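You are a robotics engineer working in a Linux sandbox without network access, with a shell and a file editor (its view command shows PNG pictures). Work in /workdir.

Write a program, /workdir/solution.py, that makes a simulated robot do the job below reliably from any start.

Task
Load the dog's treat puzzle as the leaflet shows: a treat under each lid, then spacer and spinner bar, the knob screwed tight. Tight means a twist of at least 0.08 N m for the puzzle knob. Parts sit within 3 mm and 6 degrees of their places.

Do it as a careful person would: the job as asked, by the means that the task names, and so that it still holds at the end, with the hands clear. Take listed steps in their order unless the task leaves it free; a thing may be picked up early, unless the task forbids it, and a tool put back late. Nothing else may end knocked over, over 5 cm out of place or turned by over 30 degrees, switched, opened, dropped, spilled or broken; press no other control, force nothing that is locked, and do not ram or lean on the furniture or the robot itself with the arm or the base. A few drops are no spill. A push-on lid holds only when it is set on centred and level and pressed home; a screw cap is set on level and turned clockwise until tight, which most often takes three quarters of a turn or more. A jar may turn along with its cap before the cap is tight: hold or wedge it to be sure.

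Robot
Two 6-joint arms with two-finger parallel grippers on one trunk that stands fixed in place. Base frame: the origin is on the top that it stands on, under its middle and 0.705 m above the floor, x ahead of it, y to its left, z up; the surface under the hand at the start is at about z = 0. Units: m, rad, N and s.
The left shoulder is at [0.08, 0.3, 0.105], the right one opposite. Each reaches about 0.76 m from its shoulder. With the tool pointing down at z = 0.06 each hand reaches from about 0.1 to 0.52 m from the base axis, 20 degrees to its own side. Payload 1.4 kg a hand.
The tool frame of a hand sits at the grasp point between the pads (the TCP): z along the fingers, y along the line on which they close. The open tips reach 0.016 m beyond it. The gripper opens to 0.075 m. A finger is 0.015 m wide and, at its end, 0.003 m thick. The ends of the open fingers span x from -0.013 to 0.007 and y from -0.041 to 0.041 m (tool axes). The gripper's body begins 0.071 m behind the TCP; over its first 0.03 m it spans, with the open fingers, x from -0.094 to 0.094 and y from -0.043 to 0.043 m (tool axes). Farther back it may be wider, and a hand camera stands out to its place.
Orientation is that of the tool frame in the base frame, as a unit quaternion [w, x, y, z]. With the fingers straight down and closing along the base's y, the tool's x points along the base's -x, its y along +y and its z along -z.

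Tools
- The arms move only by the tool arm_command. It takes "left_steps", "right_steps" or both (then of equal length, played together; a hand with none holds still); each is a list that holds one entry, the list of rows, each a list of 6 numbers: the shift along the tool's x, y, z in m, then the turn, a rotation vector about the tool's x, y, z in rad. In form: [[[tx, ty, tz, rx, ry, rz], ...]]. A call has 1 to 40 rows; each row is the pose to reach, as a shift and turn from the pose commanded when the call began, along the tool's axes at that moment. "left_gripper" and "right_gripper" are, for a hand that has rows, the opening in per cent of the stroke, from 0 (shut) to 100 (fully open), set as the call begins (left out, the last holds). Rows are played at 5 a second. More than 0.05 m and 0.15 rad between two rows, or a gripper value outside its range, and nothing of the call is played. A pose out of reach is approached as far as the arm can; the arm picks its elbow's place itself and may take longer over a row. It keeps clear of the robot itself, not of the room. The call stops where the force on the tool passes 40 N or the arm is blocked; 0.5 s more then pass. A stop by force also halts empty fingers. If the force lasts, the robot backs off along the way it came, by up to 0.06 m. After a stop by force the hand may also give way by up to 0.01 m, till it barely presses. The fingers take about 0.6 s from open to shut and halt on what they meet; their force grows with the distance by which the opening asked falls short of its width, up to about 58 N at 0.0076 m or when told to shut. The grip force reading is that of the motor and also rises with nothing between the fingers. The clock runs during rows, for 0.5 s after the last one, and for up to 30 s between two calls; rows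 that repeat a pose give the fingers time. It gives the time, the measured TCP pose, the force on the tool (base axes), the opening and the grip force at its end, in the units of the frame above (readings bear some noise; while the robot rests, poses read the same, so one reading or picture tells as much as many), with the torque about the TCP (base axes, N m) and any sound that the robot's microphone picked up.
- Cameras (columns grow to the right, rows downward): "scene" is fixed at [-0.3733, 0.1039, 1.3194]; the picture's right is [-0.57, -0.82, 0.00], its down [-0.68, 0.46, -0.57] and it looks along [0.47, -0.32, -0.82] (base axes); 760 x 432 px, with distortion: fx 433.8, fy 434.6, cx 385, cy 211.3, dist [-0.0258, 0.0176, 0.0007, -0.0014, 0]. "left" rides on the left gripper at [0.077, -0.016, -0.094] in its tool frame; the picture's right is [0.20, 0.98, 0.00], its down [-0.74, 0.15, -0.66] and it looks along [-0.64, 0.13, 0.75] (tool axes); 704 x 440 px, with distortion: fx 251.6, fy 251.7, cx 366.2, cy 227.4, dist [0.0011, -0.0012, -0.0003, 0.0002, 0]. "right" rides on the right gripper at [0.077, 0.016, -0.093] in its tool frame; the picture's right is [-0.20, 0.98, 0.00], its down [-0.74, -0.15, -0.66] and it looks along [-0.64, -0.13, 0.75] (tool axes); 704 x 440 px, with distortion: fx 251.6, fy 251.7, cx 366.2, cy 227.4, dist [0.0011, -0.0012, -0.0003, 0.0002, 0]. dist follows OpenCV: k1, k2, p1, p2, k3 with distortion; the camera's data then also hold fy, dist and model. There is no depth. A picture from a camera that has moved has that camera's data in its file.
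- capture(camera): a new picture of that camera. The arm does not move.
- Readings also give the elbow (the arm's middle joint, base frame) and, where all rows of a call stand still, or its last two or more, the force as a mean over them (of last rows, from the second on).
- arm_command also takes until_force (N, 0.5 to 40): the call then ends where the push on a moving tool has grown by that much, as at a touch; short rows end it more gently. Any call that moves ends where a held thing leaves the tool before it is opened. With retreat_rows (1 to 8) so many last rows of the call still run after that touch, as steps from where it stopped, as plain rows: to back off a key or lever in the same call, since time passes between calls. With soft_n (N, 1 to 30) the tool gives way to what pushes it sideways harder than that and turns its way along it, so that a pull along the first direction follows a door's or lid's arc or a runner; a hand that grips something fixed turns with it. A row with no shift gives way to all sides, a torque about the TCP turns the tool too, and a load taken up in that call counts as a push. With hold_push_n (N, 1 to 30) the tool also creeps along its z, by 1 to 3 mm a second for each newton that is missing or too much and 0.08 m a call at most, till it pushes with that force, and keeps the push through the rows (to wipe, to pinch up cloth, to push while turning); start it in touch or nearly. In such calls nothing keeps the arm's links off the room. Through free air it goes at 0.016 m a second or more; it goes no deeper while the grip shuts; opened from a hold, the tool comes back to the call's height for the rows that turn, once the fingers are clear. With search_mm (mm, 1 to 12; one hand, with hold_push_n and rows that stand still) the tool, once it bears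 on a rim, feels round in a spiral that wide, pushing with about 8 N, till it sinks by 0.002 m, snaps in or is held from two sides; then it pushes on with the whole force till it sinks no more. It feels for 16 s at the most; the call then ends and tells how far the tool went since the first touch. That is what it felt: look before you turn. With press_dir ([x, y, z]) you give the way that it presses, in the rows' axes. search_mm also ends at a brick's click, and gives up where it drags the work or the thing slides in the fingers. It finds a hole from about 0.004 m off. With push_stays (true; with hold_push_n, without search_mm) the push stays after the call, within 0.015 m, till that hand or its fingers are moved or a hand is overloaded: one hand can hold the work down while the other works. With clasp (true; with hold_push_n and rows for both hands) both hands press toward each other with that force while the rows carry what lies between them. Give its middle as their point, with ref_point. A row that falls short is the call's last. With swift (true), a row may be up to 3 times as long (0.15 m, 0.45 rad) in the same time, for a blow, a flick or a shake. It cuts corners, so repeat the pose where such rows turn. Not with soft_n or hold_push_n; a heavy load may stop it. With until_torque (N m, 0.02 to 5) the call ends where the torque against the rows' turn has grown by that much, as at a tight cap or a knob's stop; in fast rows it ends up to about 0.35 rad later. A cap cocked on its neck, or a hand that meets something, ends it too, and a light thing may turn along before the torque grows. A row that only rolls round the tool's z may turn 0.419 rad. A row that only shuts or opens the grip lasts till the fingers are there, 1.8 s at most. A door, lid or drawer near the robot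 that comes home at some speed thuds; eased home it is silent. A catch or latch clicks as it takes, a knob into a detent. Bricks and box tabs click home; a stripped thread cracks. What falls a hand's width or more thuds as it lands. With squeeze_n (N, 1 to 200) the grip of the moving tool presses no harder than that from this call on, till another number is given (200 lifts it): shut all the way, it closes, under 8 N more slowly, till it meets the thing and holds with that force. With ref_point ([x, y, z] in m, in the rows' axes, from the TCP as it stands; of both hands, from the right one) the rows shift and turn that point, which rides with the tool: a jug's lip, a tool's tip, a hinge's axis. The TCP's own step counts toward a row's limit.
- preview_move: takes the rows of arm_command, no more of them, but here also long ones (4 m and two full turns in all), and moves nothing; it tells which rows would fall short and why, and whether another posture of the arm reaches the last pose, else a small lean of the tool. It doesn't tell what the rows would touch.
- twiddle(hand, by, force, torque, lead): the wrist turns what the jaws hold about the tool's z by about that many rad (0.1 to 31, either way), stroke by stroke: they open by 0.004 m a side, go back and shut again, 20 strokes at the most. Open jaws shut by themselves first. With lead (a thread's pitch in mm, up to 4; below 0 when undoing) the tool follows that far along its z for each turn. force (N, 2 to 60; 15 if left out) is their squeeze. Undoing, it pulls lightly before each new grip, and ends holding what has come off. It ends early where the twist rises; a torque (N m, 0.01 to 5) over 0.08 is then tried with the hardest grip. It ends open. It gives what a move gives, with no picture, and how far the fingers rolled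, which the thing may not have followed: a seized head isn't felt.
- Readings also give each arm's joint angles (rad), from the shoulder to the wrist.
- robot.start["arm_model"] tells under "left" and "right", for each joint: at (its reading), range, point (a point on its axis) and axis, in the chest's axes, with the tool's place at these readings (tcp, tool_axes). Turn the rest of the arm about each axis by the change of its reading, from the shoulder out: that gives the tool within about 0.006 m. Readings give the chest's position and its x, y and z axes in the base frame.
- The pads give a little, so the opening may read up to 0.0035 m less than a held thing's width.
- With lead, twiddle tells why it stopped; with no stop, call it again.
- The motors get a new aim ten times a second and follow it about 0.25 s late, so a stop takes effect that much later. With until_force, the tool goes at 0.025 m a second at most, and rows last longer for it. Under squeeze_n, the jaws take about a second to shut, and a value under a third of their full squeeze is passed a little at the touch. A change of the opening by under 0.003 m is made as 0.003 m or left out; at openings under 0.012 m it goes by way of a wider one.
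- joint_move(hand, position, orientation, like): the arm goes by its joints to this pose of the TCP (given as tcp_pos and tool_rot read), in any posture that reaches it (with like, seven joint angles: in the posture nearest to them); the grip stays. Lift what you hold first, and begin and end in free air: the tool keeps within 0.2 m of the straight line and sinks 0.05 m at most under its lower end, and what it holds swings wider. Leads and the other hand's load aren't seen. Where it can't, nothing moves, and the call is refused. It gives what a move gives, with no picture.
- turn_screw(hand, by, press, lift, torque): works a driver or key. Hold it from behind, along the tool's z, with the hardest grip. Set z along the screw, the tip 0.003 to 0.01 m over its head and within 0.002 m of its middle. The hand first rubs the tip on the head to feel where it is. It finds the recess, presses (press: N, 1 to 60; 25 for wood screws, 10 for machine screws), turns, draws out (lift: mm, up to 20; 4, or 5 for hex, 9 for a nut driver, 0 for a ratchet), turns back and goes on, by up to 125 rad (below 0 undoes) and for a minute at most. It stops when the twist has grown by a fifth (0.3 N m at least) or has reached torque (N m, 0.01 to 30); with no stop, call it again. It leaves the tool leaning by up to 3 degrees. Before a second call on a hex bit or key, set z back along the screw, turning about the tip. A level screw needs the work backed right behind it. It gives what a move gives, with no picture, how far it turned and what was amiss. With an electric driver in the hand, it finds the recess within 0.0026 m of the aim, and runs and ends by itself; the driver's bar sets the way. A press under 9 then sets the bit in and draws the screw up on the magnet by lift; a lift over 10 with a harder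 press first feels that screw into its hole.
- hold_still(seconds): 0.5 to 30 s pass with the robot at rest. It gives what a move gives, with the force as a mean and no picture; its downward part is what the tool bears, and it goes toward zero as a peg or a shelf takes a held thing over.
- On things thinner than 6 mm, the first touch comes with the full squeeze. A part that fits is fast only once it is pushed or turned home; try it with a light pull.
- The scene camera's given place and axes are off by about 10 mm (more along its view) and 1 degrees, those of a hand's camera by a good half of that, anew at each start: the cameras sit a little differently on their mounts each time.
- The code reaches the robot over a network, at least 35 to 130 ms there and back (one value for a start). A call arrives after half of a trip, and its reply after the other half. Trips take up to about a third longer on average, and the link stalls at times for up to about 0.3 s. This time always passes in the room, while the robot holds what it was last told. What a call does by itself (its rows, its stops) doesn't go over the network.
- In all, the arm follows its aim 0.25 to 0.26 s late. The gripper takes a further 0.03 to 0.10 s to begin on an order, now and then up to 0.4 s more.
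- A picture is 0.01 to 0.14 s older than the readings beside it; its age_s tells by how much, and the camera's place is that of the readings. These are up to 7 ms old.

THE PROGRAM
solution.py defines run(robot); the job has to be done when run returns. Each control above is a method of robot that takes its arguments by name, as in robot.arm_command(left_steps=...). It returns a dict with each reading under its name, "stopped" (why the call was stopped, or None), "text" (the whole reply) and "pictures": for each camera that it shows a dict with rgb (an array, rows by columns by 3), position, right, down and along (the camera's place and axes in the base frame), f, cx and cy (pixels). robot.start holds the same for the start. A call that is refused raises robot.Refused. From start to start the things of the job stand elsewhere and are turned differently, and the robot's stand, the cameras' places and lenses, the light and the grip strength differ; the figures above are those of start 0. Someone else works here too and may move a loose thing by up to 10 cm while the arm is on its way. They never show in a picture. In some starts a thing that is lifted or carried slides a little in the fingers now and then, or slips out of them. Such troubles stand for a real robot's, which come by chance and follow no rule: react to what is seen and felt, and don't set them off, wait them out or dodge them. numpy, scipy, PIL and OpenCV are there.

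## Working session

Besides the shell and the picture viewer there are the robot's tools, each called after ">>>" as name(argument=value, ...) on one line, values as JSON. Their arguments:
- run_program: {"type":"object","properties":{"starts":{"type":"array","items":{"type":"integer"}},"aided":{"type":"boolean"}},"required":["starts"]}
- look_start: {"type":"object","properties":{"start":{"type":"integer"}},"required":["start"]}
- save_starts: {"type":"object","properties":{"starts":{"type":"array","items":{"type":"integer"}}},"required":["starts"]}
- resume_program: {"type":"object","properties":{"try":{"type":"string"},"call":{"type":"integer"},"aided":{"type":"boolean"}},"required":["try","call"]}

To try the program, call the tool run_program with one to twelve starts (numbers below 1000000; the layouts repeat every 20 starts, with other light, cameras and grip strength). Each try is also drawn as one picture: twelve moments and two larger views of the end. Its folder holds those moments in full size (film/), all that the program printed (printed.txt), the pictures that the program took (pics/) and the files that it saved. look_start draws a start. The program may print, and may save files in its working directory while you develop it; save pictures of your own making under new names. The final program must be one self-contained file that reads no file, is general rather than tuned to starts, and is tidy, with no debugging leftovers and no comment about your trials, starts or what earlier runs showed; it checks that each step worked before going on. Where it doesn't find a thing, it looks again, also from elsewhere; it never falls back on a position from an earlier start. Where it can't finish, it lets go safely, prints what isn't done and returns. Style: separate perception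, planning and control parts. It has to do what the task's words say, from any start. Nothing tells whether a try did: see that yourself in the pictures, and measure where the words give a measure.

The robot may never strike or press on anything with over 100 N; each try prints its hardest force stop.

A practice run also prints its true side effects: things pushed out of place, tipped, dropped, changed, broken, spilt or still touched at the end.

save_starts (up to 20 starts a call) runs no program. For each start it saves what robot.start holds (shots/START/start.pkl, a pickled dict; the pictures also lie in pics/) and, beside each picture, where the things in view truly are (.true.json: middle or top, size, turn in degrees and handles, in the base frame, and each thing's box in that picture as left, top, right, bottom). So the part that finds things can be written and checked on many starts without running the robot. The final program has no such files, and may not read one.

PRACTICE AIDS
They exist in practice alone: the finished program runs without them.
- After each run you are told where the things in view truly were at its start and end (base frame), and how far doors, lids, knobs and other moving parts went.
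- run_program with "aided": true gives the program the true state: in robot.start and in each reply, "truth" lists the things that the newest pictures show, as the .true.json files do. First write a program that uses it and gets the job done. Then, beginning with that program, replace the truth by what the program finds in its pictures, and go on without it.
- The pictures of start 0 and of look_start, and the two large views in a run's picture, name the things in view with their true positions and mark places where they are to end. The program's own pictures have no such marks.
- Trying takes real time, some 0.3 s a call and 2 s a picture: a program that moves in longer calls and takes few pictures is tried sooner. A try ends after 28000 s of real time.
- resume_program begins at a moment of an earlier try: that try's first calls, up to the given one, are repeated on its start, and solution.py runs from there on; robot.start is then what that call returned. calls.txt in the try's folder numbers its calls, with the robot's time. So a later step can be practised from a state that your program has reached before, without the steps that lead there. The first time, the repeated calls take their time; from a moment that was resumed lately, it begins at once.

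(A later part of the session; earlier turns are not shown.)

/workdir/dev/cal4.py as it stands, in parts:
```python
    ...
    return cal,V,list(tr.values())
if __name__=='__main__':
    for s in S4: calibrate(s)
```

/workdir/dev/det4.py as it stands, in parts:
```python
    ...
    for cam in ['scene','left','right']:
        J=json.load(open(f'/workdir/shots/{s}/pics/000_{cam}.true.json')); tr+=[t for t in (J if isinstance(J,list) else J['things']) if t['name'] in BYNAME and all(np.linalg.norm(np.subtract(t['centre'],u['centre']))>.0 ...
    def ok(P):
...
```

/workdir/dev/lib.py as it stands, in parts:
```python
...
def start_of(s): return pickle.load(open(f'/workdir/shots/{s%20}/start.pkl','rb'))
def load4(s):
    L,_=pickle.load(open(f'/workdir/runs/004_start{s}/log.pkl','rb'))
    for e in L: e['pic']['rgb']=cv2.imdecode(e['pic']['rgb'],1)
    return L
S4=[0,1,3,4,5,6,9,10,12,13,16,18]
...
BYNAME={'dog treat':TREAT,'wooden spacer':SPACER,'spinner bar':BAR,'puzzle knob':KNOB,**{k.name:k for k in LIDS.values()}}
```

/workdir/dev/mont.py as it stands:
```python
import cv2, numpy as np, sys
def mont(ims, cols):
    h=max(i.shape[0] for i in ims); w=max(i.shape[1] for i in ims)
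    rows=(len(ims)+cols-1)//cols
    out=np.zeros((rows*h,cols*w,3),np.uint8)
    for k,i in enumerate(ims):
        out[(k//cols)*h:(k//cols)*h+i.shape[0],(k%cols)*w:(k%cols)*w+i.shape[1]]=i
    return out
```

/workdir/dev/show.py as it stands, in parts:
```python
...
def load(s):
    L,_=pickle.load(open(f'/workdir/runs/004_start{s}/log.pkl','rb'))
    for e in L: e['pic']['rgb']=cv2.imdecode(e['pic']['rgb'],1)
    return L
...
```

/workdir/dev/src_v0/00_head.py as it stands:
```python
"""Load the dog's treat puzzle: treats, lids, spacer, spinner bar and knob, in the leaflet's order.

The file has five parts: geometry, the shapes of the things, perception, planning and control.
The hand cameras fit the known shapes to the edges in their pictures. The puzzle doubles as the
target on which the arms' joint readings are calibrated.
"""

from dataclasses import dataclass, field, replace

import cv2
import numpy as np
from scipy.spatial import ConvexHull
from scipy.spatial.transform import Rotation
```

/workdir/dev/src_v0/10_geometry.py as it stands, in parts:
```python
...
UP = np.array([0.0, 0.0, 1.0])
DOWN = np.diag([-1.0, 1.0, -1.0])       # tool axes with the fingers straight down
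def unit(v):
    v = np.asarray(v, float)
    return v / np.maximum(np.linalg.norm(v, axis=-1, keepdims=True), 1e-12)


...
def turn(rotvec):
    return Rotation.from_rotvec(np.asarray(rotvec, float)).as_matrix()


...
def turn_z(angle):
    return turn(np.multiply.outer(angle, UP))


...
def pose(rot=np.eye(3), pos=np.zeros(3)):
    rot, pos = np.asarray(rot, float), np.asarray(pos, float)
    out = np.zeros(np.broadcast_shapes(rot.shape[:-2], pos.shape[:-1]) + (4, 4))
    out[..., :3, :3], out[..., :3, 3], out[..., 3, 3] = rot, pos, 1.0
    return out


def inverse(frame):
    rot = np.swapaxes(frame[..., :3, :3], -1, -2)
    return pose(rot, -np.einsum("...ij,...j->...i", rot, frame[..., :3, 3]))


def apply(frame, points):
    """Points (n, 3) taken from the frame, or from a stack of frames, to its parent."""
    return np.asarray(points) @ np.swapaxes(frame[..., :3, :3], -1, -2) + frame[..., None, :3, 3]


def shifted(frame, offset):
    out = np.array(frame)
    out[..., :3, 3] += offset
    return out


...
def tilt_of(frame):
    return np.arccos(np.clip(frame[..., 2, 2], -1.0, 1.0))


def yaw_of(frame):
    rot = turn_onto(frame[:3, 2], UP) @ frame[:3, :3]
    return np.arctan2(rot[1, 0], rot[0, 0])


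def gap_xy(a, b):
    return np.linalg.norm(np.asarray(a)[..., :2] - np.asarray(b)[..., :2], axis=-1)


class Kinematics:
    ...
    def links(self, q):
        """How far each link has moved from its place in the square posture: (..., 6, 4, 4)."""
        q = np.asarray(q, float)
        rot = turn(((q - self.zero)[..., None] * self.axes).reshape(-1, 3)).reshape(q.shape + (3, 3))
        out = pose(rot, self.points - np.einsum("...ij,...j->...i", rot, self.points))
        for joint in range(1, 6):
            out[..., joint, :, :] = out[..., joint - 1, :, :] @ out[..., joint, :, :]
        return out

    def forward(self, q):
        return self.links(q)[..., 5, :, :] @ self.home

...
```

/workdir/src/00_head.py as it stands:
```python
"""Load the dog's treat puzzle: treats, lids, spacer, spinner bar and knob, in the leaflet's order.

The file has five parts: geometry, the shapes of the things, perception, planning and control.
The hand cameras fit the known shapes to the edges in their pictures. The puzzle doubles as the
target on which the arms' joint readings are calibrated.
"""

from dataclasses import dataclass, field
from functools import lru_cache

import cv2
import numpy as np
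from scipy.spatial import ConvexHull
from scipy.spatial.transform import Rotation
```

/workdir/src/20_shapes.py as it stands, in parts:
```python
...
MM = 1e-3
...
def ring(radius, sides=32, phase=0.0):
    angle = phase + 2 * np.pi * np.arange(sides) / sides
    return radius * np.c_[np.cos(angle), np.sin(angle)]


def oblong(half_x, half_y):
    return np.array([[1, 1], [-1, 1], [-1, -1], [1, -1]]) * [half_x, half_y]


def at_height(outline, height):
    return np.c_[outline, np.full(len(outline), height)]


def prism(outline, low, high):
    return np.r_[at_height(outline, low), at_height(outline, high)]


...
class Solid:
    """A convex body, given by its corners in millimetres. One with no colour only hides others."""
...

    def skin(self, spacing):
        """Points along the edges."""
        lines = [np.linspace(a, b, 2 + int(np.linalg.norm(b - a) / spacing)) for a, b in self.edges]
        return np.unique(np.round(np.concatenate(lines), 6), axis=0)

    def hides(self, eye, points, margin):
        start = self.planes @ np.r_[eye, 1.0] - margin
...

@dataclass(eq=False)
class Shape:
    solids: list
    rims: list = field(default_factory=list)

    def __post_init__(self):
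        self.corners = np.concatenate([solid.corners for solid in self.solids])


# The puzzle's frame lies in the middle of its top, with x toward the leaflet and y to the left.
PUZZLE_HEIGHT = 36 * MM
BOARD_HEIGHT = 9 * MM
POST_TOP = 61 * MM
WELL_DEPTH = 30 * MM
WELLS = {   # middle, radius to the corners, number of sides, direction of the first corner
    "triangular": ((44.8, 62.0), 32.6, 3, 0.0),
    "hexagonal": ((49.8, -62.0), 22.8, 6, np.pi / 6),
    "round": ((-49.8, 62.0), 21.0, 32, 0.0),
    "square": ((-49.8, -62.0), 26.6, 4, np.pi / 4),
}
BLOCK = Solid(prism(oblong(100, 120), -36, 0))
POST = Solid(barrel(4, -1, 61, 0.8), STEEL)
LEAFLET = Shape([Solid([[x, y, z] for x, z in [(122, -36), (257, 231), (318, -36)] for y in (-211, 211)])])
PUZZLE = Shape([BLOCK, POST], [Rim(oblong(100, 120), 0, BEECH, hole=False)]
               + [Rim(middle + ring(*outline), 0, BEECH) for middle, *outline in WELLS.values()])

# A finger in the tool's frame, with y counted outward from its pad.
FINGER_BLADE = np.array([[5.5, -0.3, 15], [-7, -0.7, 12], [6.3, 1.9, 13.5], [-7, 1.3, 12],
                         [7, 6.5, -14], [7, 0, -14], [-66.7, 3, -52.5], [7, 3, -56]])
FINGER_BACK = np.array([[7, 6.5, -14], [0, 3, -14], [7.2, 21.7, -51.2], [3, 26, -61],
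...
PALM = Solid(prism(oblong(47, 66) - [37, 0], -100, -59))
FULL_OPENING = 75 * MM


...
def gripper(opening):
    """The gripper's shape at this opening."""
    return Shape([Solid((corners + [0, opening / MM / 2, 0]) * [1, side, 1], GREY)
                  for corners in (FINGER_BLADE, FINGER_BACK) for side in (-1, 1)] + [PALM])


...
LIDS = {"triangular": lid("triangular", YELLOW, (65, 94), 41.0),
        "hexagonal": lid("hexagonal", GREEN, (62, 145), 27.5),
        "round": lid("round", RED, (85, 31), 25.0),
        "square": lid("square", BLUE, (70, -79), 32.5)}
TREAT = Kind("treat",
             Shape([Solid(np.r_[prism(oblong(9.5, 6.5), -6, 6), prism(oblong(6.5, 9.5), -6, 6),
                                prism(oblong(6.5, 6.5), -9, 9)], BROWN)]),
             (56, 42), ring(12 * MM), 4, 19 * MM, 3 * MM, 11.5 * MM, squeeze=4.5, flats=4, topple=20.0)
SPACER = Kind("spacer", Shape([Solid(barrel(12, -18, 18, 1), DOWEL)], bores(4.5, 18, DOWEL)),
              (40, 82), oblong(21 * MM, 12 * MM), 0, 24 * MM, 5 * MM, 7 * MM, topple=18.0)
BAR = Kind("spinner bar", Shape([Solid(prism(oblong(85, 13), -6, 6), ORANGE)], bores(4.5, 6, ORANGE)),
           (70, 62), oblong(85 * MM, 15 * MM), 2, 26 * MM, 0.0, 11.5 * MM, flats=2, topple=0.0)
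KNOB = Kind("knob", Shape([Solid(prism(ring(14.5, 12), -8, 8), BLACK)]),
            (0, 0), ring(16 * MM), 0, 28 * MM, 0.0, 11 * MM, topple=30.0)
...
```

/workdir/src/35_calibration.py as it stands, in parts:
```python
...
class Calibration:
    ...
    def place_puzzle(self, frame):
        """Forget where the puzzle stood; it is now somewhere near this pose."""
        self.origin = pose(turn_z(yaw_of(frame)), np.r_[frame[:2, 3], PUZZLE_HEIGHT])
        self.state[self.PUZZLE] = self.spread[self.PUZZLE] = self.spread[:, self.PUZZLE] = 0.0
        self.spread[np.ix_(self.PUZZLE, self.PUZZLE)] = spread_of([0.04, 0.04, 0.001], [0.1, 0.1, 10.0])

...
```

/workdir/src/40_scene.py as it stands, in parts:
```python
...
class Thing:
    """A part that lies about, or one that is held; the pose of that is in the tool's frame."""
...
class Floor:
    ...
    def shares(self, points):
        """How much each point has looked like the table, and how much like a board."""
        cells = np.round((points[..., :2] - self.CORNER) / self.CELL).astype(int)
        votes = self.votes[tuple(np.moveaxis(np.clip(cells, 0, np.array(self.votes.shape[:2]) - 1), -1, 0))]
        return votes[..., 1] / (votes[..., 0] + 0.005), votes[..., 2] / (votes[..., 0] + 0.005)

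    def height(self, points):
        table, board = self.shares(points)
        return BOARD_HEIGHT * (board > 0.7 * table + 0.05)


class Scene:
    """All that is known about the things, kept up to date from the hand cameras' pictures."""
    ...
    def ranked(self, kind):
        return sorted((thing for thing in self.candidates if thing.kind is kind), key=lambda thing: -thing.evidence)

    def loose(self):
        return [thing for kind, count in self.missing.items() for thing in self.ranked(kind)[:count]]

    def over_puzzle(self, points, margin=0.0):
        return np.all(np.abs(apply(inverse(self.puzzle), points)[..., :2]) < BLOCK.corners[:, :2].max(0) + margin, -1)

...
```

```bash
cd /workdir && python3 - <<'E'
def sub(f,a,b,n=1):
    s=open(f).read(); assert s.count(a)>=1,(f,a); open(f,'w').write(s.replace(a,b) if n==0 else s.replace(a,b,n))
f='src/20_shapes.py'
sub(f,'''        self.corners = np.concatenate([solid.corners for solid in self.solids])
''','''        self.corners = np.concatenate([solid.corners for solid in self.solids])

    @cached_property
    def skin(self):
        """Points along the edges, some millimetres apart."""
        edges = np.concatenate([solid.edges for solid in self.solids])
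        points = np.concatenate([np.linspace(a, b, 2 + int(np.linalg.norm(b - a) / (9 * MM))) for a, b in edges])
        points = points[np.argsort(-np.linalg.norm(points - self.corners.mean(axis=0), axis=1))]
        return points[np.unique(np.floor(points / (7 * MM)), axis=0, return_index=True)[1]]
''')
sub(f,'''    def skin(self, spacing):
        """Points along the edges."""
        lines = [np.linspace(a, b, 2 + int(np.linalg.norm(b - a) / spacing)) for a, b in self.edges]
        return np.unique(np.round(np.concatenate(lines), 6), axis=0)

''','')
sub(f,'FULL_OPENING = 75 * MM\n','''CAMERA = Solid(prism(oblong(43, 43) + [53, 0], -125, -71))
WRIST = Solid(prism(ring(42, 8) - [44, 0], -200, -100))
FULL_OPENING = 75 * MM

# The robot's own stand, in the base frame: the trunk's pole and the arms' feet.
STAND = [Solid(prism(ring(52, 12), 0, 900))] + [
    Solid(prism(outline + [60, y], 0, height))
    for y in (-300, 300) for outline, height in [(ring(62, 12), 135), (oblong(36, 100), 20)]]
''')
sub('src/00_head.py','import lru_cache','import cached_property, lru_cache')
open(f,'a').write('''

@dataclass(eq=False)
class Task:
    """A step of the leaflet: a kind of part and its place in the puzzle's frame."""

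    name: str
    kind: Kind
    place: np.ndarray
    entry: float                # how far above that place the part begins to go in
    release: float = 0.0        # how far above that place it is let go
    cavity: Solid = None        # the well that takes it


def leaflet_steps():
    def at(middle, height, yaw=0.0):
        return pose(turn_z(yaw), np.r_[np.multiply(middle, MM), height])

    spacer, bar, knob = 2 * SPACER.foot, 2 * BAR.foot, 2 * KNOB.foot
    steps = [Task(f"treat in the {name} well", TREAT, at(middle, TREAT.foot - WELL_DEPTH), WELL_DEPTH, WELL_DEPTH,
                  Solid(prism(middle + ring(*outline), -100, 100)))
             for name, (middle, *outline) in WELLS.items()]
    steps += [Task(f"{name} lid", LIDS[name], at(middle, LIDS[name].foot - PLUG_LENGTH), PLUG_LENGTH)
              for name, (middle, *_) in WELLS.items()]
    return steps + [Task("spacer", SPACER, at((0, 0), spacer / 2), POST_TOP),
                    Task("spinner bar", BAR, at((0, 0), spacer + bar / 2, np.pi / 2), POST_TOP - spacer),
                    Task("knob", KNOB, at((0, 0), spacer + bar + knob / 2), POST_TOP - spacer - bar,
                         POST_TOP - spacer - bar)]
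''')
sub(f,'WELL_DEPTH = 30 * MM\n','WELL_DEPTH = 30 * MM\nPLUG_LENGTH = 9 * MM\n')
E
cat > src/50_planning.py <<'E'


# ----------------------------------------------------------------------------
# Planning
# ----------------------------------------------------------------------------

YAWS = np.radians(np.arange(0, 360, 15))
LEANS = np.radians(np.arange(-12, 61, 6))
APPROACH = 50 * MM          # from how far back along its fingers the hand comes to a grasp
GRIP_ROOM = 18 * MM         # how much wider than a part the fingers are on the way to it
WORK_WIDTH = 0.52           # beyond this distance to either side of the puzzle other things may stand
COMFORT = np.array([3, 10, 8, 10]) * MM     # wanted clearance from floor, furniture, stand and small things


def leaning(yaw, lean):
    """Tool axes with the fingers down, leaning by this angle toward the direction of the yaw."""
    return turn_z(yaw) @ turn(np.multiply.outer(lean, [0.0, -1.0, 0.0])) @ DOWN


def grasps(kind):
    """Tool poses in a part's frame, by yaw and lean."""
    rot = leaning(YAWS[:, None], LEANS)
    return pose(rot, kind.hold * UP - kind.depth * rot[..., 2])


def backed(tools, distance):
    return shifted(tools, -distance * tools[..., :3, 2])


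def lowered(kind, frame, level):
    """The part's pose moved up or down until it touches this level."""
    return shifted(frame, (level - apply(frame, kind.shape.corners)[:, 2].min()) * UP)


def symmetries(kind):
    """Turns about a part's axis that leave it the same."""
    return pose(turn_z(YAWS[::len(YAWS) // kind.turns if kind.turns else 1]))


@lru_cache(maxsize=None)
def hand(opening):
    return Shape(gripper(opening).solids + [CAMERA, WRIST])


class Surroundings:
    """What one hand has to keep clear of at the moment."""

    def __init__(self, scene, side, other_tool, apart_from=None):
        self.side, self.scene, self.arm = side, scene, scene.calibration.arms[side]
        other_hand = apply(other_tool, np.r_[PALM.corners, CAMERA.corners, [[0, 0, 0.02]]])
        self.furniture = [(Solid(np.r_[other_hand, other_hand + 0.2 * UP] / MM), np.eye(4))]
        self.points = np.zeros((0, 3))
        if scene.stage is not None:
            self.furniture += [(BLOCK, scene.puzzle), (LEAFLET.solids[0], scene.stage)]
            small = [(Shape([POST]), scene.puzzle)] + [(kind.shape, scene.puzzle @ at) for kind, at in scene.fitted]
            small += [(thing.kind.shape, thing.pose) for thing in scene.loose() if thing is not apart_from]
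            self.points = np.concatenate([apply(frame, shape.skin) for shape, frame in small])

    def clearances(self, joints, opening, load=None):
        """Distances (n, 4) of the hand and its load from the floor, furniture, stand and small things."""
        tools, shape = self.scene.calibration.tool(self.side, joints), hand(round(opening, 3))
        bodies = [(solid, np.eye(4)) for solid in shape.solids]
        skin = np.r_[Shape(shape.solids[:2]).skin, shape.skin[::5], shape.corners]
        if load:
            bodies += [(solid, load.pose) for solid in load.kind.shape.solids]
            skin = np.r_[skin, apply(load.pose, load.kind.shape.skin[::2])]
        margin = np.clip(-skin[:, 2] / 10, 0.0, 6 * MM)
        true, read = apply(tools, skin), apply(self.arm.forward(joints), skin)
        floor = true[..., 2] - self.scene.floor.height(true)
        furniture = np.min([solid.distance(apply(inverse(frame), true)) for solid, frame in self.furniture], axis=0)
        stand = np.full(floor.shape, 1.0)
        for solid in STAND:
            near = solid.distance(tools[:, :3, 3]) < 0.16
            stand[near] = np.minimum(stand[near], np.minimum(solid.distance(true[near]), solid.distance(read[near])))
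        points = self.points[np.any(gap_xy(self.points[:, None], tools[::8, :3, 3]) < 0.17, axis=1)]
        small = np.min([solid.distance(apply(inverse(tools @ frame), points)).min(axis=1, initial=1.0)
                        - 5 * MM * (solid in (PALM, CAMERA)) for solid, frame in bodies], axis=0)
        return np.c_[np.min(np.array([floor, furniture, stand]) - margin, axis=2).T, small]

    def strain(self, joints):
        """How awkward postures are for the arm; infinite out of its reach."""
        low, high = self.arm.limits.T + np.array([[0, 0, 0.5, 0, 0, 0], [0] * 6])
        room = np.minimum(joints - low, high - joints)
        cost = np.sum(np.clip(1.0 - room / [0.3, 0.3, 0.4, 0.15, 0.3, 0.3], 0.0, None) ** 2, axis=-1)
        cost += 0.1 * joints[..., 5] ** 2 + 0.5 * (joints[..., 4] - np.pi / 2) ** 2
        return np.where(np.all(room > 0.03, axis=-1), cost, np.inf)

    def cost(self, tools, opening, hovers=None):
        """The cost of having the hand at these poses, after coming by way of the hovers."""
        shape, tools = tools.shape[:-2], tools.reshape(-1, 4, 4)
        joints = self.scene.calibration.joints(self.side, tools)
        cost = self.strain(joints) + (np.arccos(np.clip(-tools[:, 2, 2], -1.0, 1.0)) / np.radians(35)) ** 2
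        if hovers is not None:
            cost += 0.5 * self.strain(self.scene.calibration.joints(self.side, hovers.reshape(-1, 4, 4)))
        able = np.isfinite(cost)
        if able.any():
            room = self.clearances(joints[able], opening)
            cost[able] += np.where(room.min(axis=1) > -2 * MM,
                                   2 * np.sum(np.clip(1.0 - room / COMFORT, 0.0, None) ** 2, axis=1), np.inf)
        if self.scene.stage is not None:
            aside = np.abs(apply(inverse(self.scene.stage) @ tools, PALM.corners)[..., 1]).max(axis=1)
            cost += (np.maximum(aside - WORK_WIDTH, 0.0) / 0.04) ** 2
        return np.nan_to_num(cost, nan=np.inf, posinf=np.inf).reshape(shape)


@dataclass
class Transfer:
    """How a part is to be moved: to its place in the puzzle or, if level is given, to a stop on the way."""

    cost: float
    side: str
    tool: np.ndarray            # the tool's pose at the grasp
    part: np.ndarray            # the part's pose that goes with that
    goal: np.ndarray = None
    level: float = None


class Planner:
    """Chooses the hand, the grasp, the places to look from and the way there."""

    RELAY_COST = 2.5

    def __init__(self, scene, tool_of):
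        self.scene, self.tool_of = scene, tool_of
        self.barred = []        # (side, tool pose) where the arm did not get to

    def surroundings(self, side, apart_from=None):
        other = SIDES[1 - SIDES.index(side)]
        return Surroundings(self.scene, side, self.parked(other), apart_from)

    def station(self, side, azimuth, radius, height, lean):
        """A tool pose in cylinder coordinates round the arm's foot; the azimuth counts outward."""
        yaw = np.radians(azimuth if side == "left" else -azimuth)
        place = self.scene.calibration.arms[side].base + turn_z(yaw) @ [radius, 0.0, height]
        return pose(leaning(yaw, np.radians(lean)), place)

    def parked(self, side):
        return self.station(side, 25, 0.18, 0.17, 14)

    def distance(self, side, tools, tool):
        """How far tool poses are from a given one, in metres, with 0.1 m for a radian."""
        cosine = (np.einsum("...ij,ij->...", tools[..., :3, :3], tool[:3, :3]) - 1.0) / 2
        return np.linalg.norm(tools[..., :3, 3] - tool[:3, 3], axis=-1) + 0.1 * np.arccos(np.clip(cosine, -1.0, 1.0))

    def unbarred(self, side, tools):
        cost = np.zeros(tools.shape[:-2])
        for tool in [tool for arm, tool in self.barred if arm == side]:
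            cost += 4.0 * (self.distance(side, tools, tool) < 0.03)
        return cost

    def lookout(self, point, distance, sides=SIDES):
        """The best hand and tool pose for seeing this point from this far: (side, pose), or None."""
        spot = np.array([77 * MM, 0.0, -94 * MM]) + distance * np.array([-0.4, 0.0, 0.92])
        rot = leaning(YAWS[:, None], LEANS[2:9])
        tools, options = pose(rot, point - rot @ spot), []
        for side in sides:
            cost = self.surroundings(side).cost(tools, FULL_OPENING, shifted(tools, 5 * MM * UP))
            cost += self.unbarred(side, tools) + 0.5 * self.distance(side, tools, self.tool_of(side))
            options.append((cost.min(), side, tools.reshape(-1, 4, 4)[cost.argmin()]))
        cost, side, tool = min(options, key=lambda option: option[0])
        return (side, tool) if np.isfinite(cost) else None

    def pick_costs(self, around, kind, part):
        """Tool poses for gripping a part at this pose, raised as the floor demands, and their costs."""
        tools, opening = part @ grasps(kind), kind.width + GRIP_ROOM
        tips = apply(tools, Shape(gripper(round(opening, 3)).solids[:2]).skin)
        lack = np.clip(np.max(self.scene.floor.height(tips) + COMFORT[0] - tips[..., 2], axis=-1), 0.0, 5 * MM)
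        tools = shifted(tools, lack[..., None] * UP)
        cost = around.cost(tools, opening, backed(tools, APPROACH)) + self.unbarred(around.side, tools)
        return tools, cost + (lack / (4 * MM)) ** 2 + 0.5 * LEANS ** 2

    def place_costs(self, around, task):
        """The cost of fitting the part in the puzzle, for each grasp."""
        kind, place = task.kind, self.scene.puzzle @ task.place
        tools = shifted(place, task.release * UP) @ grasps(kind)
        cost = around.cost(tools, kind.width + 10 * MM, shifted(tools, (task.entry - task.release + 0.015) * UP))
        cost += self.unbarred(around.side, tools) + (3.0 if task.entry > 0.012 and kind is not TREAT else 1.0) * LEANS ** 2
        step = len(YAWS) // len(symmetries(kind))
        cost = np.tile(cost.reshape(-1, step, len(LEANS)).min(axis=0), (len(YAWS) // step, 1))
        if kind is KNOB:
            cost[:, np.abs(LEANS) > 0.01] = np.inf
        return cost

    def transfer(self, thing, task):
        """The best way to get a part to its place, or a step nearer to it; None if there is no way."""
        kind = thing.kind
        around = {side: self.surroundings(side, thing) for side in SIDES}
        off_flats = np.where(np.arange(len(YAWS)) % (len(YAWS) // (kind.flats or len(YAWS))), np.inf, 0.0)[:, None]
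        places = {side: self.place_costs(around[side], task) + off_flats for side in SIDES}
        parts = [thing.pose]
        if kind is SPACER and tilt_of(thing.pose) > 1.0:
            parts.append(thing.pose @ pose(turn([np.pi, 0.0, 0.0])))
        picks, options = [], []
        for side in SIDES:
            for part in parts:
                tools, cost = self.pick_costs(around[side], kind, part)
                cost += off_flats + 4.0 * np.minimum(self.distance(side, backed(tools, APPROACH), self.tool_of(side)), 0.1)
                if np.isfinite(cost).any():
                    picks.append((side, part, tools, cost))
                    total = cost + places[side]
                    options.append(Transfer(total.min(), side, tools.reshape(-1, 4, 4)[total.argmin()], part))
        if options and min(option.cost for option in options) > self.RELAY_COST + 1.5:
            options += self.relays(thing, around, picks, places)
        return min((option for option in options if np.isfinite(option.cost)), key=lambda o: o.cost, default=None)

    def relays(self, thing, around, picks, places):
        """Ways to set a part down on a flat spot from which one of the hands can take it on."""
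        kind, count, options = thing.kind, len(YAWS), []
        turned = (np.arange(count)[:, None] + np.arange(count)) % count     # by the part's yaw and the grasp's
        tilt = np.abs(LEANS[:, None] - LEANS) / np.radians(kind.topple + 0.01)
        tilt = np.where(tilt <= 1.0, 1.5 * tilt ** 2, np.inf)
        givers = {side for side, *_ in picks}
        takers = [side for side in SIDES if np.isfinite(places[side]).any()]
        for spot, level, flat in self.spots(thing, [(giver, taker) for giver in givers for taker in takers]):
            there = {side: self.pick_costs(around[side], kind, spot)[1][turned] for side in {*givers, *takers}}
            onward = np.min([(there[side] + places[side]).min(axis=(1, 2)) for side in takers], axis=0)
            onward = np.where(flat, np.minimum(onward, 30.0), np.inf)
            for side, part, tools, cost in picks:
                total = cost[:, :, None] + there[side][:, :, None] + tilt + onward[:, None, None, None]
                yaw, grasp, lean, end = np.unravel_index(total.argmin(), total.shape)
                goal = spot @ pose(turn_z(YAWS[yaw])) @ grasps(kind)[grasp, end] @ inverse(grasps(kind)[grasp, lean])
                way = gap_xy(spot[:3, 3], thing.place)
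                options.append(Transfer(total.min() + self.RELAY_COST + way, side, tools[grasp, lean], part,
                                        lowered(kind, goal, level), level))
        return options

    def spots(self, thing, pairs):
        """Free spots that suit these pairs of hands: the part's pose there, their level, and its fitting yaws."""
        scene, kind = self.scene, thing.kind
        grid = at_height(np.mgrid[0.12:0.48:0.02, -0.5:0.5:0.02].reshape(2, -1).T, 0.0)
        bottom = kind.shape.skin[kind.shape.skin[:, 2] < 1 * MM - kind.foot][::2, :2]
        footprint = apply(pose(turn_z(YAWS)), at_height(np.r_[bottom + 12 * MM * unit(bottom), ring(22 * MM, 12)], 0.0))
        points = grid[:, None, None] + footprint
        table, board = (share.min(axis=2) for share in scene.floor.shares(points))
        flat = (np.maximum(table, board) > 0.6) & ~scene.over_puzzle(points, 15 * MM).any(axis=2)
        for other in scene.loose():
            if other is not thing:
                flat &= gap_xy(points, other.place).min(axis=2) > np.abs(other.kind.patch).max() + 25 * MM
        chosen = []
        for pair in pairs:
            rank = sum((gap_xy(grid, scene.calibration.arms[side].base) - 0.3) ** 2 for side in pair)
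            rank = rank + 0.02 * gap_xy(grid, thing.place) + np.where(flat.any(axis=1), 0.01 - 0.01 * flat.mean(1), np.inf)
            for _ in range(5):
                if np.isfinite(rank.min()):
                    chosen.append(rank.argmin())
                    rank[gap_xy(grid, grid[chosen[-1]]) < 0.05] = np.inf
        for index in set(chosen):
            level = BOARD_HEIGHT * (board[index].max() > table[index].max())
            yield pose(pos=grid[index] + (level + kind.foot) * UP), level, flat[index]

    def best_goal(self, side, load, goals, lift):
        """Of these poses for a held part, the one that suits the hand best; None if none will do."""
        tools = goals @ inverse(load.pose)
        cost = self.surroundings(side).cost(tools, load.kind.width + 10 * MM, shifted(tools, lift * UP))
        cost += self.unbarred(side, tools)
        return goals[cost.argmin()] if np.isfinite(cost.min()) else None

    def route(self, side, start, goal, opening, load):
        """A short way in joint space that keeps well clear of everything; None if there is none."""
        around, calibration = self.surroundings(side), self.scene.calibration
        highs = calibration.joints(side, np.array([self.station(side, 0, 0.22, 0.2, 16),
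                                                   self.station(side, 0, 0.4, 0.26, 36)]))

        def exits(joints):
            return [joints] + [joints + share * np.r_[0.0, (high - joints)[1:5], 0.0]
                               for high in highs for share in (0.25, 0.55, 1.0)]

        def length(path):
            return np.linalg.norm(np.diff(path, axis=0) * [1, 1, 1, 0.6, 0.6, 0.3], axis=1).sum()

        best = (0.02, None)
        for path in sorted((np.array([start, a, b, goal]) for a in exits(start) for b in exits(goal)), key=length):
            joints = np.concatenate([np.linspace(a, b, 2 + int(np.abs(b - a).max() / 0.06))
                                     for a, b in zip(path, path[1:])])
            room = around.clearances(joints, opening, load) - [0.03, 0.0, -0.012, 0.0]
            places = calibration.tool(side, joints)[:, :3, 3]
            wanted = np.minimum(room[0] + 0.35 * np.linalg.norm(places - places[0], axis=1)[:, None],
                                room[-1] + 0.35 * np.linalg.norm(places - places[-1], axis=1)[:, None])
            lack = np.max(np.minimum(wanted - 3 * MM, 0.025) - room)
            if lack <= 0.0:
                return path[1:]
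            if lack < best[0]:
                best = (lack, path[1:])
        return best[1]

    def sink(self, task, tool, opening):
        """How much lower than at this pose the fingers can reach into the task's well."""
        blades = np.concatenate([np.linspace(*edge, 40) for solid in gripper(opening).solids[:2] for edge in solid.edges])
        points = apply(inverse(self.scene.puzzle) @ tool, blades)
        return points[task.cavity.distance(points) > -1.5 * MM, 2].min() - 1.5 * MM
E
cat > dev/plan20.py <<'E'
from lib import *
def truth_things(s):
    tr=[]
    for cam in ['scene','left','right']:
        J=json.load(open(f'/workdir/shots/{s}/pics/000_{cam}.true.json')); tr+=[t for t in (J if isinstance(J,list) else J['things']) if all(t['name']!=u['name'] or np.linalg.norm(np.subtract(t['centre'],u['centre']))>.005 for u in tr)]
    return tr
def truth_pose(t,boards,rng):
    k=BYNAME[t['name']]; c=np.array(t['centre'],float); yaw=np.radians(t['yaw']); R=turn_z(yaw)
    if t['tilt']>0:
        b=min(boards,key=lambda b:gap_xy(b,c)); d=c[:2]-b[:2]; e=np.abs(d)-[.1225,.17]; i=np.argmax(e); out=np.zeros(3); out[i]=np.sign(d[i])
        if k is SPACER: out=turn_z(rng.uniform(0,6.28))[:,0]
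        R=turn(np.cross(UP,out)*np.radians(t['tilt']))@R
    return pose(R,c)
def layout(s,seed=0):
    tr=truth_things(s); rng=np.random.default_rng(seed+s)
    P=[t for t in tr if t['name']=='treat puzzle'][0]['centre']; puzzle=pose(pos=[P[0],P[1],.036]); boards=[np.array([P[0]+.06,P[1]+y,0]) for y in(.345,-.345)]
    return puzzle,boards,[(BYNAME[t['name']],truth_pose(t,boards,rng)) for t in tr if t['name'] in BYNAME]
def mkscene(s):
    puzzle,boards,things=layout(s); sc=Scene(start_of(s)); sc.calibration.place_puzzle(puzzle); sc.stage=sc.puzzle
    F=sc.floor; on=np.any([np.all(abs(F.points[...,:2]-b[:2])<[.1225,.17],-1) for b in boards],0)
    F.votes[...,0]=1; F.votes[...,1]=~on; F.votes[...,2]=on
    for k,T in things: sc.candidates.append(Thing(k,T,np.eye(6)*1e-6,T,0.8))
    return sc
if __name__=='__main__':
  for s in map(int,sys.argv[1:]) if sys.argv[1:] else range(20):
    sc=mkscene(s); pl=Planner(sc,lambda side:pl.parked(side)); out=[]; t0=time.time()
    for task in leaflet_steps():
        k=task.kind
        if not sc.ranked(k): out.append(k.name[:3]+':none'); continue
        th=sc.ranked(k)[0]; txt=k.name[:3]+':'
        if pl.lookout(th.place,.18) is None: txt+='NOLOOK'
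        for _ in range(3):
            tf=pl.transfer(th,task)
            if tf is None: txt+='FAIL'+str(th.place); break
            q=sc.calibration.joints(tf.side,tf.tool)
            txt+='%s%.1f(%d)'%(tf.side[0],tf.cost,np.degrees(np.arccos(-tf.tool[2,2])))
            if tf.level is None: break
            txt+='>(%.2f,%.2f,t%d)'%(*tf.goal[:2,3],np.degrees(tilt_of(tf.goal))); th.pose=pose(turn_z(yaw_of(tf.goal)),np.r_[tf.goal[:2,3],tf.level+k.foot])
        out.append(txt); sc.candidates.remove(th); sc.missing[k]-=1
        if k is not TREAT: sc.fitted.append((k,task.place))
    print(s,'%.1fs'%(time.time()-t0),' '.join(out))
E
cd dev && timeout 550 python3 plan20.py
```

```text
Traceback (most recent call last):
  File "/workdir/dev/plan20.py", line 31, in <module>
    if pl.lookout(th.place,.18) is None: txt+='NOLOOK'
       ~~~~~~~~~~^^^^^^^^^^^^^^
  File "/workdir/src/50_planning.py", line 154, in lookout
    rot = leaning(YAWS[:, None], LEANS[2:9])
  File "/workdir/src/50_planning.py", line 17, in leaning
    return turn_z(yaw) @ turn(np.multiply.outer(lean, [0.0, -1.0, 0.0])) @ DOWN
           ~~~~~~^^^^^
  File "/workdir/src/10_geometry.py", line 27, in turn_z
    return turn(np.multiply.outer(angle, UP))
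  File "/workdir/src/10_geometry.py", line 19, in turn
    return Rotation.from_rotvec(np.asarray(rotvec, float)).as_matrix()
           ~~~~~~~~~~~~~~~~~~~~^^^^^^^^^^^^^^^^^^^^^^^^^^^
  File "scipy/spatial/transform/_rotation.pyx", line 1280, in scipy.spatial.transform._rotation.Rotation.from_rotvec
ValueError: Expected `rot_vec` to have shape (3,) or (N, 3), got (24, 1, 3)
```

```bash
cd /workdir && python3 - <<'E'
def sub(f,a,b,n=1):
    s=open(f).read(); assert s.count(a)>=1,(f,a); open(f,'w').write(s.replace(a,b) if n==0 else s.replace(a,b,n))
f='src/10_geometry.py'
sub(f,'''    return Rotation.from_rotvec(np.asarray(rotvec, float)).as_matrix()''','''    rotvec = np.array(rotvec, float)
    return Rotation.from_rotvec(rotvec.reshape(-1, 3)).as_matrix().reshape(rotvec.shape + (3,))''')
sub(f,"rot = turn(((q - self.zero)[..., None] * self.axes).reshape(-1, 3)).reshape(q.shape + (3, 3))","rot = turn((q - self.zero)[..., None] * self.axes)")
E
cd dev && timeout 550 python3 plan20.py
```

```text
/workdir/dev/plan20.py:36: RuntimeWarning: invalid value encountered in arccos
  txt+='%s%.1f(%d)'%(tf.side[0],tf.cost,np.degrees(np.arccos(-tf.tool[2,2])))
Traceback (most recent call last):
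  File "/workdir/dev/plan20.py", line 36, in <module>
    txt+='%s%.1f(%d)'%(tf.side[0],tf.cost,np.degrees(np.arccos(-tf.tool[2,2])))
         ~~~~~~~~~~~~^~~~~~~~~~~~~~~~~~~~~~~~~~~~~~~~~~~~~~~~~~~~~~~~~~~~~~~~~~
ValueError: cannot convert float NaN to integer
```

```bash
cd /workdir/dev && sed -i 's/np.arccos(-tf.tool\[2,2\])/np.arccos(min(1,-tf.tool[2,2]))/' plan20.py && timeout 550 python3 plan20.py
```

```text
0 2.4s tre:r0.5(0) tre:r0.5(0) tre:r0.6(0) tre:r0.5(0) tri:r1.1(17) hex:l5.2(15)>(0.20,0.04,t0)r0.5(0) rou:l0.8(6) squ:l3.2(29) spa:r0.4(0) spi:l4.2(7)>(0.16,0.06,t0)r0.8(0) kno:r0.7(0)
1 1.6s tre:r0.6(0) tre:r0.5(0) tre:r0.5(0) tre:r0.5(0) tri:l0.7(6) hex:l3.9(8) rou:l0.5(0) squ:l2.1(10) spa:FAIL[ 0.36 -0.26  0.01] spi:l1.4(12) kno:r6.5(18)>(0.36,-0.48,t23)r0.5(0)
2 1.4s tre:r0.6(0) tre:r0.6(0) tre:r0.5(0) tre:r0.6(0) tri:l0.7(6) hex:l2.8(23) rou:l0.5(0) squ:l1.1(12) spa:FAIL[ 0.36 -0.25  0.01] spi:l1.6(12) kno:r0.7(0)
3 3.2s tre:r1.0(19) tre:r0.5(0) tre:r1.0(0) tre:r0.5(0) tri:r0.7(10) hex:l3.7(6)>(0.18,0.06,t0)r0.5(0) rou:r1.0(12) squ:r0.7(6) spa:r0.5(6) spi:l5.3(23)>(0.20,-0.00,t0)r0.9(0) kno:r4.7(29)>(0.34,-0.48,t11)r0.4(0)Traceback (most recent call last):
  File "/workdir/dev/plan20.py", line 26, in <module>
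    sc=mkscene(s); pl=Planner(sc,lambda side:pl.parked(side)); out=[]; t0=time.time()
  File "/workdir/dev/plan20.py", line 19, in mkscene
    puzzle,boards,things=layout(s); sc=Scene(start_of(s)); sc.calibration.place_puzzle(puzzle); sc.stage=sc.puzzle
                         ~~~~~~^^^
  File "/workdir/dev/plan20.py", line 16, in layout
    P=[t for t in tr if t['name']=='treat puzzle'][0]['centre']; puzzle=pose(pos=[P[0],P[1],.036]); boards=[np.array([P[0]+.06,P[1]+y,0]) for y in(.345,-.345)]
      ~~~~~~~~~~~~~~~~~~~~~~~~~~~~~~~~~~~~~~~~~~~~^^^
IndexError: list index out of range
```

```bash
cd /workdir && sed -i 's/^LEANS = np.radians(np.arange(-12, 61, 6))/LEANS = np.radians(np.arange(-60, 61, 6))/; s/LEANS\[2:9\]/np.radians(np.arange(0, 37, 6))/' src/50_planning.py && cd dev && python3 - <<'E'
from lib import *
out={}
for s in range(20):
    tr=[]
    def add(L):
        for t in L:
            if all(t['name']!=u['name'] or np.linalg.norm(np.subtract(t['centre'],u['centre']))>.012 for u in tr): tr.append(t)
    for cam in ['scene','left','right']:
        J=json.load(open(f'/workdir/shots/{s}/pics/000_{cam}.true.json')); add(J if isinstance(J,list) else J['things'])
    if s in S4:
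        for e in pickle.load(open(f'/workdir/runs/004_start{s}/log.pkl','rb'))[0]: add(e['truth'])
    out[s]=tr; print(s,len([t for t in tr if t['name'] in BYNAME]),any(t['name']=='treat puzzle' for t in tr))
json.dump(out,open('layouts.json','w'))
E
python3 - <<'E'
s=open('plan20.py').read()
a=s.index('    tr=[]'); b=s.index('def truth_pose')
s=s[:a]+"    return json.load(open('/workdir/dev/layouts.json'))[str(s%20)]\n"+s[b:]
open('plan20.py','w').write(s)
E
timeout 550 python3 plan20.py
```

```text
0 11 True
1 11 True
2 11 True
3 11 True
4 11 True
5 11 True
6 11 True
7 11 True
8 10 True
9 11 True
10 11 True
11 11 False
12 11 True
13 11 True
14 11 True
15 10 False
16 11 True
17 10 True
18 11 True
19 10 False
0 3.5s tre:r0.5(0) tre:r0.5(0) tre:r0.6(0) tre:r0.5(0) tri:r1.1(17) hex:l5.2(15)>(0.20,0.04,t0)r0.5(0) rou:l0.8(6) squ:l3.2(29) spa:r0.4(0) spi:l4.2(7)>(0.16,0.06,t0)r0.8(0) kno:r0.7(0)
1 2.3s tre:r0.6(0) tre:r0.5(0) tre:r0.5(0) tre:r0.5(0) tri:l0.7(6) hex:l3.0(14) rou:l0.5(0) squ:l2.1(10) spa:FAIL[ 0.36 -0.26  0.01] spi:l1.4(12) kno:r6.5(18)>(0.36,-0.48,t23)r0.5(0)
2 2.0s tre:r0.6(0) tre:r0.6(0) tre:r0.5(0) tre:r0.6(0) tri:l0.7(6) hex:l2.8(23) rou:l0.5(0) squ:l1.1(12) spa:FAIL[ 0.36 -0.25  0.01] spi:l1.6(12) kno:r0.7(0)
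3 4.6s tre:r1.0(19) tre:r0.5(0) tre:r1.0(0) tre:r0.5(0) tri:r0.7(10) hex:l3.7(6)>(0.18,0.06,t0)r0.5(0) rou:r1.0(12) squ:r0.7(6) spa:r0.5(6) spi:l5.3(23)>(0.20,-0.00,t0)r0.9(0) kno:r4.7(29)>(0.34,-0.48,t11)r0.4(0)
4 2.3s tre:r0.6(0) tre:r0.5(0) tre:r0.5(0) tre:r0.5(0) tri:l0.8(6) hex:l3.5(23) rou:l0.5(0) squ:l1.0(12) spa:r0.5(6) spi:FAIL[0.54 0.22 0.02] kno:r8.3(14)>(0.32,-0.46,t24)r0.5(0)
5 3.3s tre:r0.5(0) tre:r0.5(0) tre:r1.1(6) tre:r0.4(0) tri:r0.5(0) hex:l3.4(5)>(0.30,-0.04,t0)r0.5(0) rou:r1.0(12) squ:r1.0(9) spa:r0.5(6) spi:FAIL[0.54 0.14 0.02] kno:r4.1(23)>(0.34,-0.48,t11)r0.4(0)
6 3.3s tre:r0.5(0) tre:r7.5(36)>(0.28,-0.50,t12)r0.4(0) tre:r0.5(0) tre:r1.3(17) tri:r1.5(17) hex:l3.6(0)>(0.30,0.00,t0)r0.5(0) rou:r1.0(12) squ:r0.7(10) spa:r0.5(6) spi:FAIL[0.55 0.07 0.02] kno:r3.8(17)>(0.28,-0.50,t5)r0.4(0)
7 3.0s tre:FAIL[ 0.15 -0.24  0.01] tre:r0.5(0) tre:r0.5(0) tre:r1.1(6) tri:l0.7(5) hex:l2.9(10) rou:l0.5(0) squ:l4.1(19) spa:r0.5(6) spi:l2.2(17) kno:r1.0(0)
8 2.8s tre:r0.6(0) tre:r0.5(0) tre:r0.5(0) tre:none tri:r1.0(11) hex:l3.3(0)>(0.20,0.02,t0)r0.5(0) rou:l0.8(6) squ:l3.2(29) spa:r0.4(0) spi:l3.8(29) kno:r0.4(0)
9 4.0s tre:r8.2(32)>(0.22,-0.50,t17)r0.5(0) tre:r1.0(6) tre:r0.5(0) tre:r0.5(6) tri:r1.1(12) hex:r2.5(23) rou:r0.9(12) squ:r3.9(12) spa:r0.4(0) spi:l4.4(12)>(0.20,0.06,t0)r0.9(0) kno:r1.1(0)
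10 4.2s tre:r1.4(25) tre:r0.7(6) tre:r0.5(0) tre:r0.6(6) tri:r0.9(6) hex:l3.4(0)>(0.16,0.04,t0)r0.5(0) rou:l0.7(6) squ:r4.3(36) spa:r0.4(0) spi:l2.8(23) kno:r8.8(10)>(0.28,-0.50,t23)r0.4(0)Traceback (most recent call last):
  File "/workdir/dev/plan20.py", line 23, in <module>
    sc=mkscene(s); pl=Planner(sc,lambda side:pl.parked(side)); out=[]; t0=time.time()
  File "/workdir/dev/plan20.py", line 16, in mkscene
    puzzle,boards,things=layout(s); sc=Scene(start_of(s)); sc.calibration.place_puzzle(puzzle); sc.stage=sc.puzzle
                         ~~~~~~^^^
  File "/workdir/dev/plan20.py", line 13, in layout
    P=[t for t in tr if t['name']=='treat puzzle'][0]['centre']; puzzle=pose(pos=[P[0],P[1],.036]); boards=[np.array([P[0]+.06,P[1]+y,0]) for y in(.345,-.345)]
      ~~~~~~~~~~~~~~~~~~~~~~~~~~~~~~~~~~~~~~~~~~~~^^^
IndexError: list index out of range
```

```bash
cd /workdir/dev && python3 - <<'E'
import json
L=json.load(open('layouts.json'))
for s,y in [(11,-.06),(15,-.16),(19,-.06)]: L[str(s)].append(dict(name='treat puzzle',centre=[.317,y,.049]))
json.dump(L,open('layouts.json','w'))
for s in range(20):
    print(s,[(t['name'][:6],t['centre'],t['yaw'],t['tilt']) for t in L[str(s)] if t['name'] in('spinner bar','puzzle knob') or (t['name']=='wooden spacer' and t['tilt']>0)or (t['name']=='dog treat' and (t['tilt']>0 or t['centre'][0]<.2))])
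E
cat > /tmp/d.py <<'E'
import sys; sys.path.insert(0,'/workdir/dev')
from plan20 import *
np.set_printoptions(precision=1,linewidth=250)
sc=mkscene(1); pl=Planner(sc,lambda side:pl.parked(side)); th=sc.ranked(SPACER)[0]; ar=pl.surroundings('right',th)
print(th.pose)
for part in [th.pose,th.pose@pose(turn([np.pi,0,0]))]:
    T,c=pl.pick_costs(ar,SPACER,part); print(c.min(0))
T,c=pl.pick_costs(ar,SPACER,pose(pos=[.3,-.45,.027])); print(c.min(0))
E
python3 /tmp/d.py
```

```text
0 [('spinne', [0.463, 0.309, 0.017], 108.0, 6), ('puzzle', [0.354, -0.627, 0.017], -78.0, 0)]
1 [('wooden', [0.363, -0.259, 0.012], -3.0, 90), ('spinne', [0.467, 0.39, 0.017], 122.0, 0), ('puzzle', [0.532, -0.539, 0.011], 10.0, 36)]
2 [('wooden', [0.365, -0.248, 0.012], -4.0, 90), ('spinne', [0.515, 0.362, 0.017], -79.0, 0), ('puzzle', [0.342, -0.526, 0.017], 23.0, 0)]
3 [('dog tr', [0.196, -0.52, 0.014], 141.0, 27), ('spinne', [0.542, 0.05, 0.017], 144.0, 0), ('puzzle', [0.454, -0.7, 0.017], 37.0, 0)]
4 [('spinne', [0.539, 0.217, 0.017], -13.0, 0), ('puzzle', [0.478, -0.535, 0.013], -12.0, 46), ('dog tr', [0.195, -0.438, 0.009], -8.0, 0)]
5 [('dog tr', [0.107, -0.638, 0.009], 116.0, 0), ('spinne', [0.54, 0.136, 0.017], -106.0, 0), ('puzzle', [0.416, -0.695, 0.017], -115.0, 0)]
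6 [('dog tr', [0.172, -0.462, 0.009], 176.0, 0), ('dog tr', [0.182, -0.621, 0.01], 84.0, 90), ('spinne', [0.546, 0.073, 0.017], 69.0, 0), ('puzzle', [0.347, -0.722, 0.017], 128.0, 0)]
7 [('dog tr', [0.146, -0.243, 0.009], -108.0, 0), ('spinne', [0.535, 0.343, 0.017], -75.0, 0), ('puzzle', [0.504, -0.436, 0.017], -165.0, 0)]
8 [('dog tr', [0.17, -0.545, 0.009], 69.0, 0), ('spinne', [0.49, 0.239, 0.017], -112.0, 0), ('puzzle', [0.34, -0.584, 0.017], -16.0, 0)]
9 [('dog tr', [0.191, -0.577, 0.01], 168.0, 90), ('spinne', [0.534, 0.172, 0.017], 167.0, 0), ('puzzle', [0.359, -0.672, 0.017], -126.0, 0), ('dog tr', [0.144, -0.453, 0.009], -94.0, 0)]
10 [('dog tr', [0.143, -0.452, 0.013], -29.0, 35), ('dog tr', [0.194, -0.594, 0.018], -137.0, 0), ('spinne', [0.446, 0.21, 0.017], 85.0, 0), ('puzzle', [0.415, -0.634, 0.013], -73.0, 51)]
11 [('spinne', [0.53, 0.278, 0.017], -99.0, 0), ('puzzle', [0.523, -0.466, 0.017], -61.0, 0)]
12 [('dog tr', [0.191, -0.532, 0.01], -116.0, 90), ('spinne', [0.522, 0.218, 0.017], 85.0, 0), ('puzzle', [0.466, -0.61, 0.017], 100.0, 0)]
13 [('dog tr', [0.177, -0.272, 0.018], -90.0, 0), ('dog tr', [0.292, -0.116, 0.01], -25.0, 90), ('spinne', [0.452, 0.455, 0.017], 12.0, 0), ('puzzle', [0.272, -0.376, 0.017], -170.0, 0)]
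14 [('dog tr', [0.266, -0.27, 0.01], -176.0, 90), ('spinne', [0.536, 0.255, 0.017], 44.0, 0), ('puzzle', [0.471, -0.508, 0.017], 170.0, 0)]
15 [('dog tr', [0.199, -0.534, 0.015], 43.0, 31), ('spinne', [0.467, 0.164, 0.017], -94.0, 0)]
16 [('dog tr', [0.133, -0.538, 0.01], -76.0, 90), ('dog tr', [0.183, -0.343, 0.009], -166.0, 0), ('spinne', [0.456, 0.22, 0.017], 71.0, 0), ('puzzle', [0.419, -0.594, 0.017], -14.0, 0)]
17 [('spinne', [0.531, 0.229, 0.017], -31.0, 0), ('puzzle', [0.509, -0.458, 0.017], -107.0, 0)]
18 [('dog tr', [0.144, -0.284, 0.009], 161.0, 0), ('dog tr', [0.263, -0.27, 0.013], 34.0, 24), ('spinne', [0.549, 0.233, 0.017], -20.0, 6), ('puzzle', [0.346, -0.504, 0.017], 26.0, 0)]
19 [('dog tr', [0.357, -0.259, 0.01], -118.0, 90), ('spinne', [0.523, 0.249, 0.017], 171.0, 0), ('puzzle', [0.481, -0.52, 0.017], 63.0, 0)]
[[ 0.  -0.1 -1.   0.4]
 [-0.1  1.  -0.1 -0.3]
 [ 1.   0.1  0.   0. ]
 [ 0.   0.   0.   1. ]]
[inf inf inf inf inf inf inf inf inf inf inf inf inf inf inf inf inf inf inf inf inf]
[inf inf inf inf inf inf inf inf inf inf inf inf inf inf inf inf inf inf inf inf inf]
[inf inf 5.2 3.1 1.8 1.2 0.8 0.4 0.2 0.1 0.1 0.1 0.2 0.4 0.7 1.  1.4 1.9 2.6 inf inf]
```

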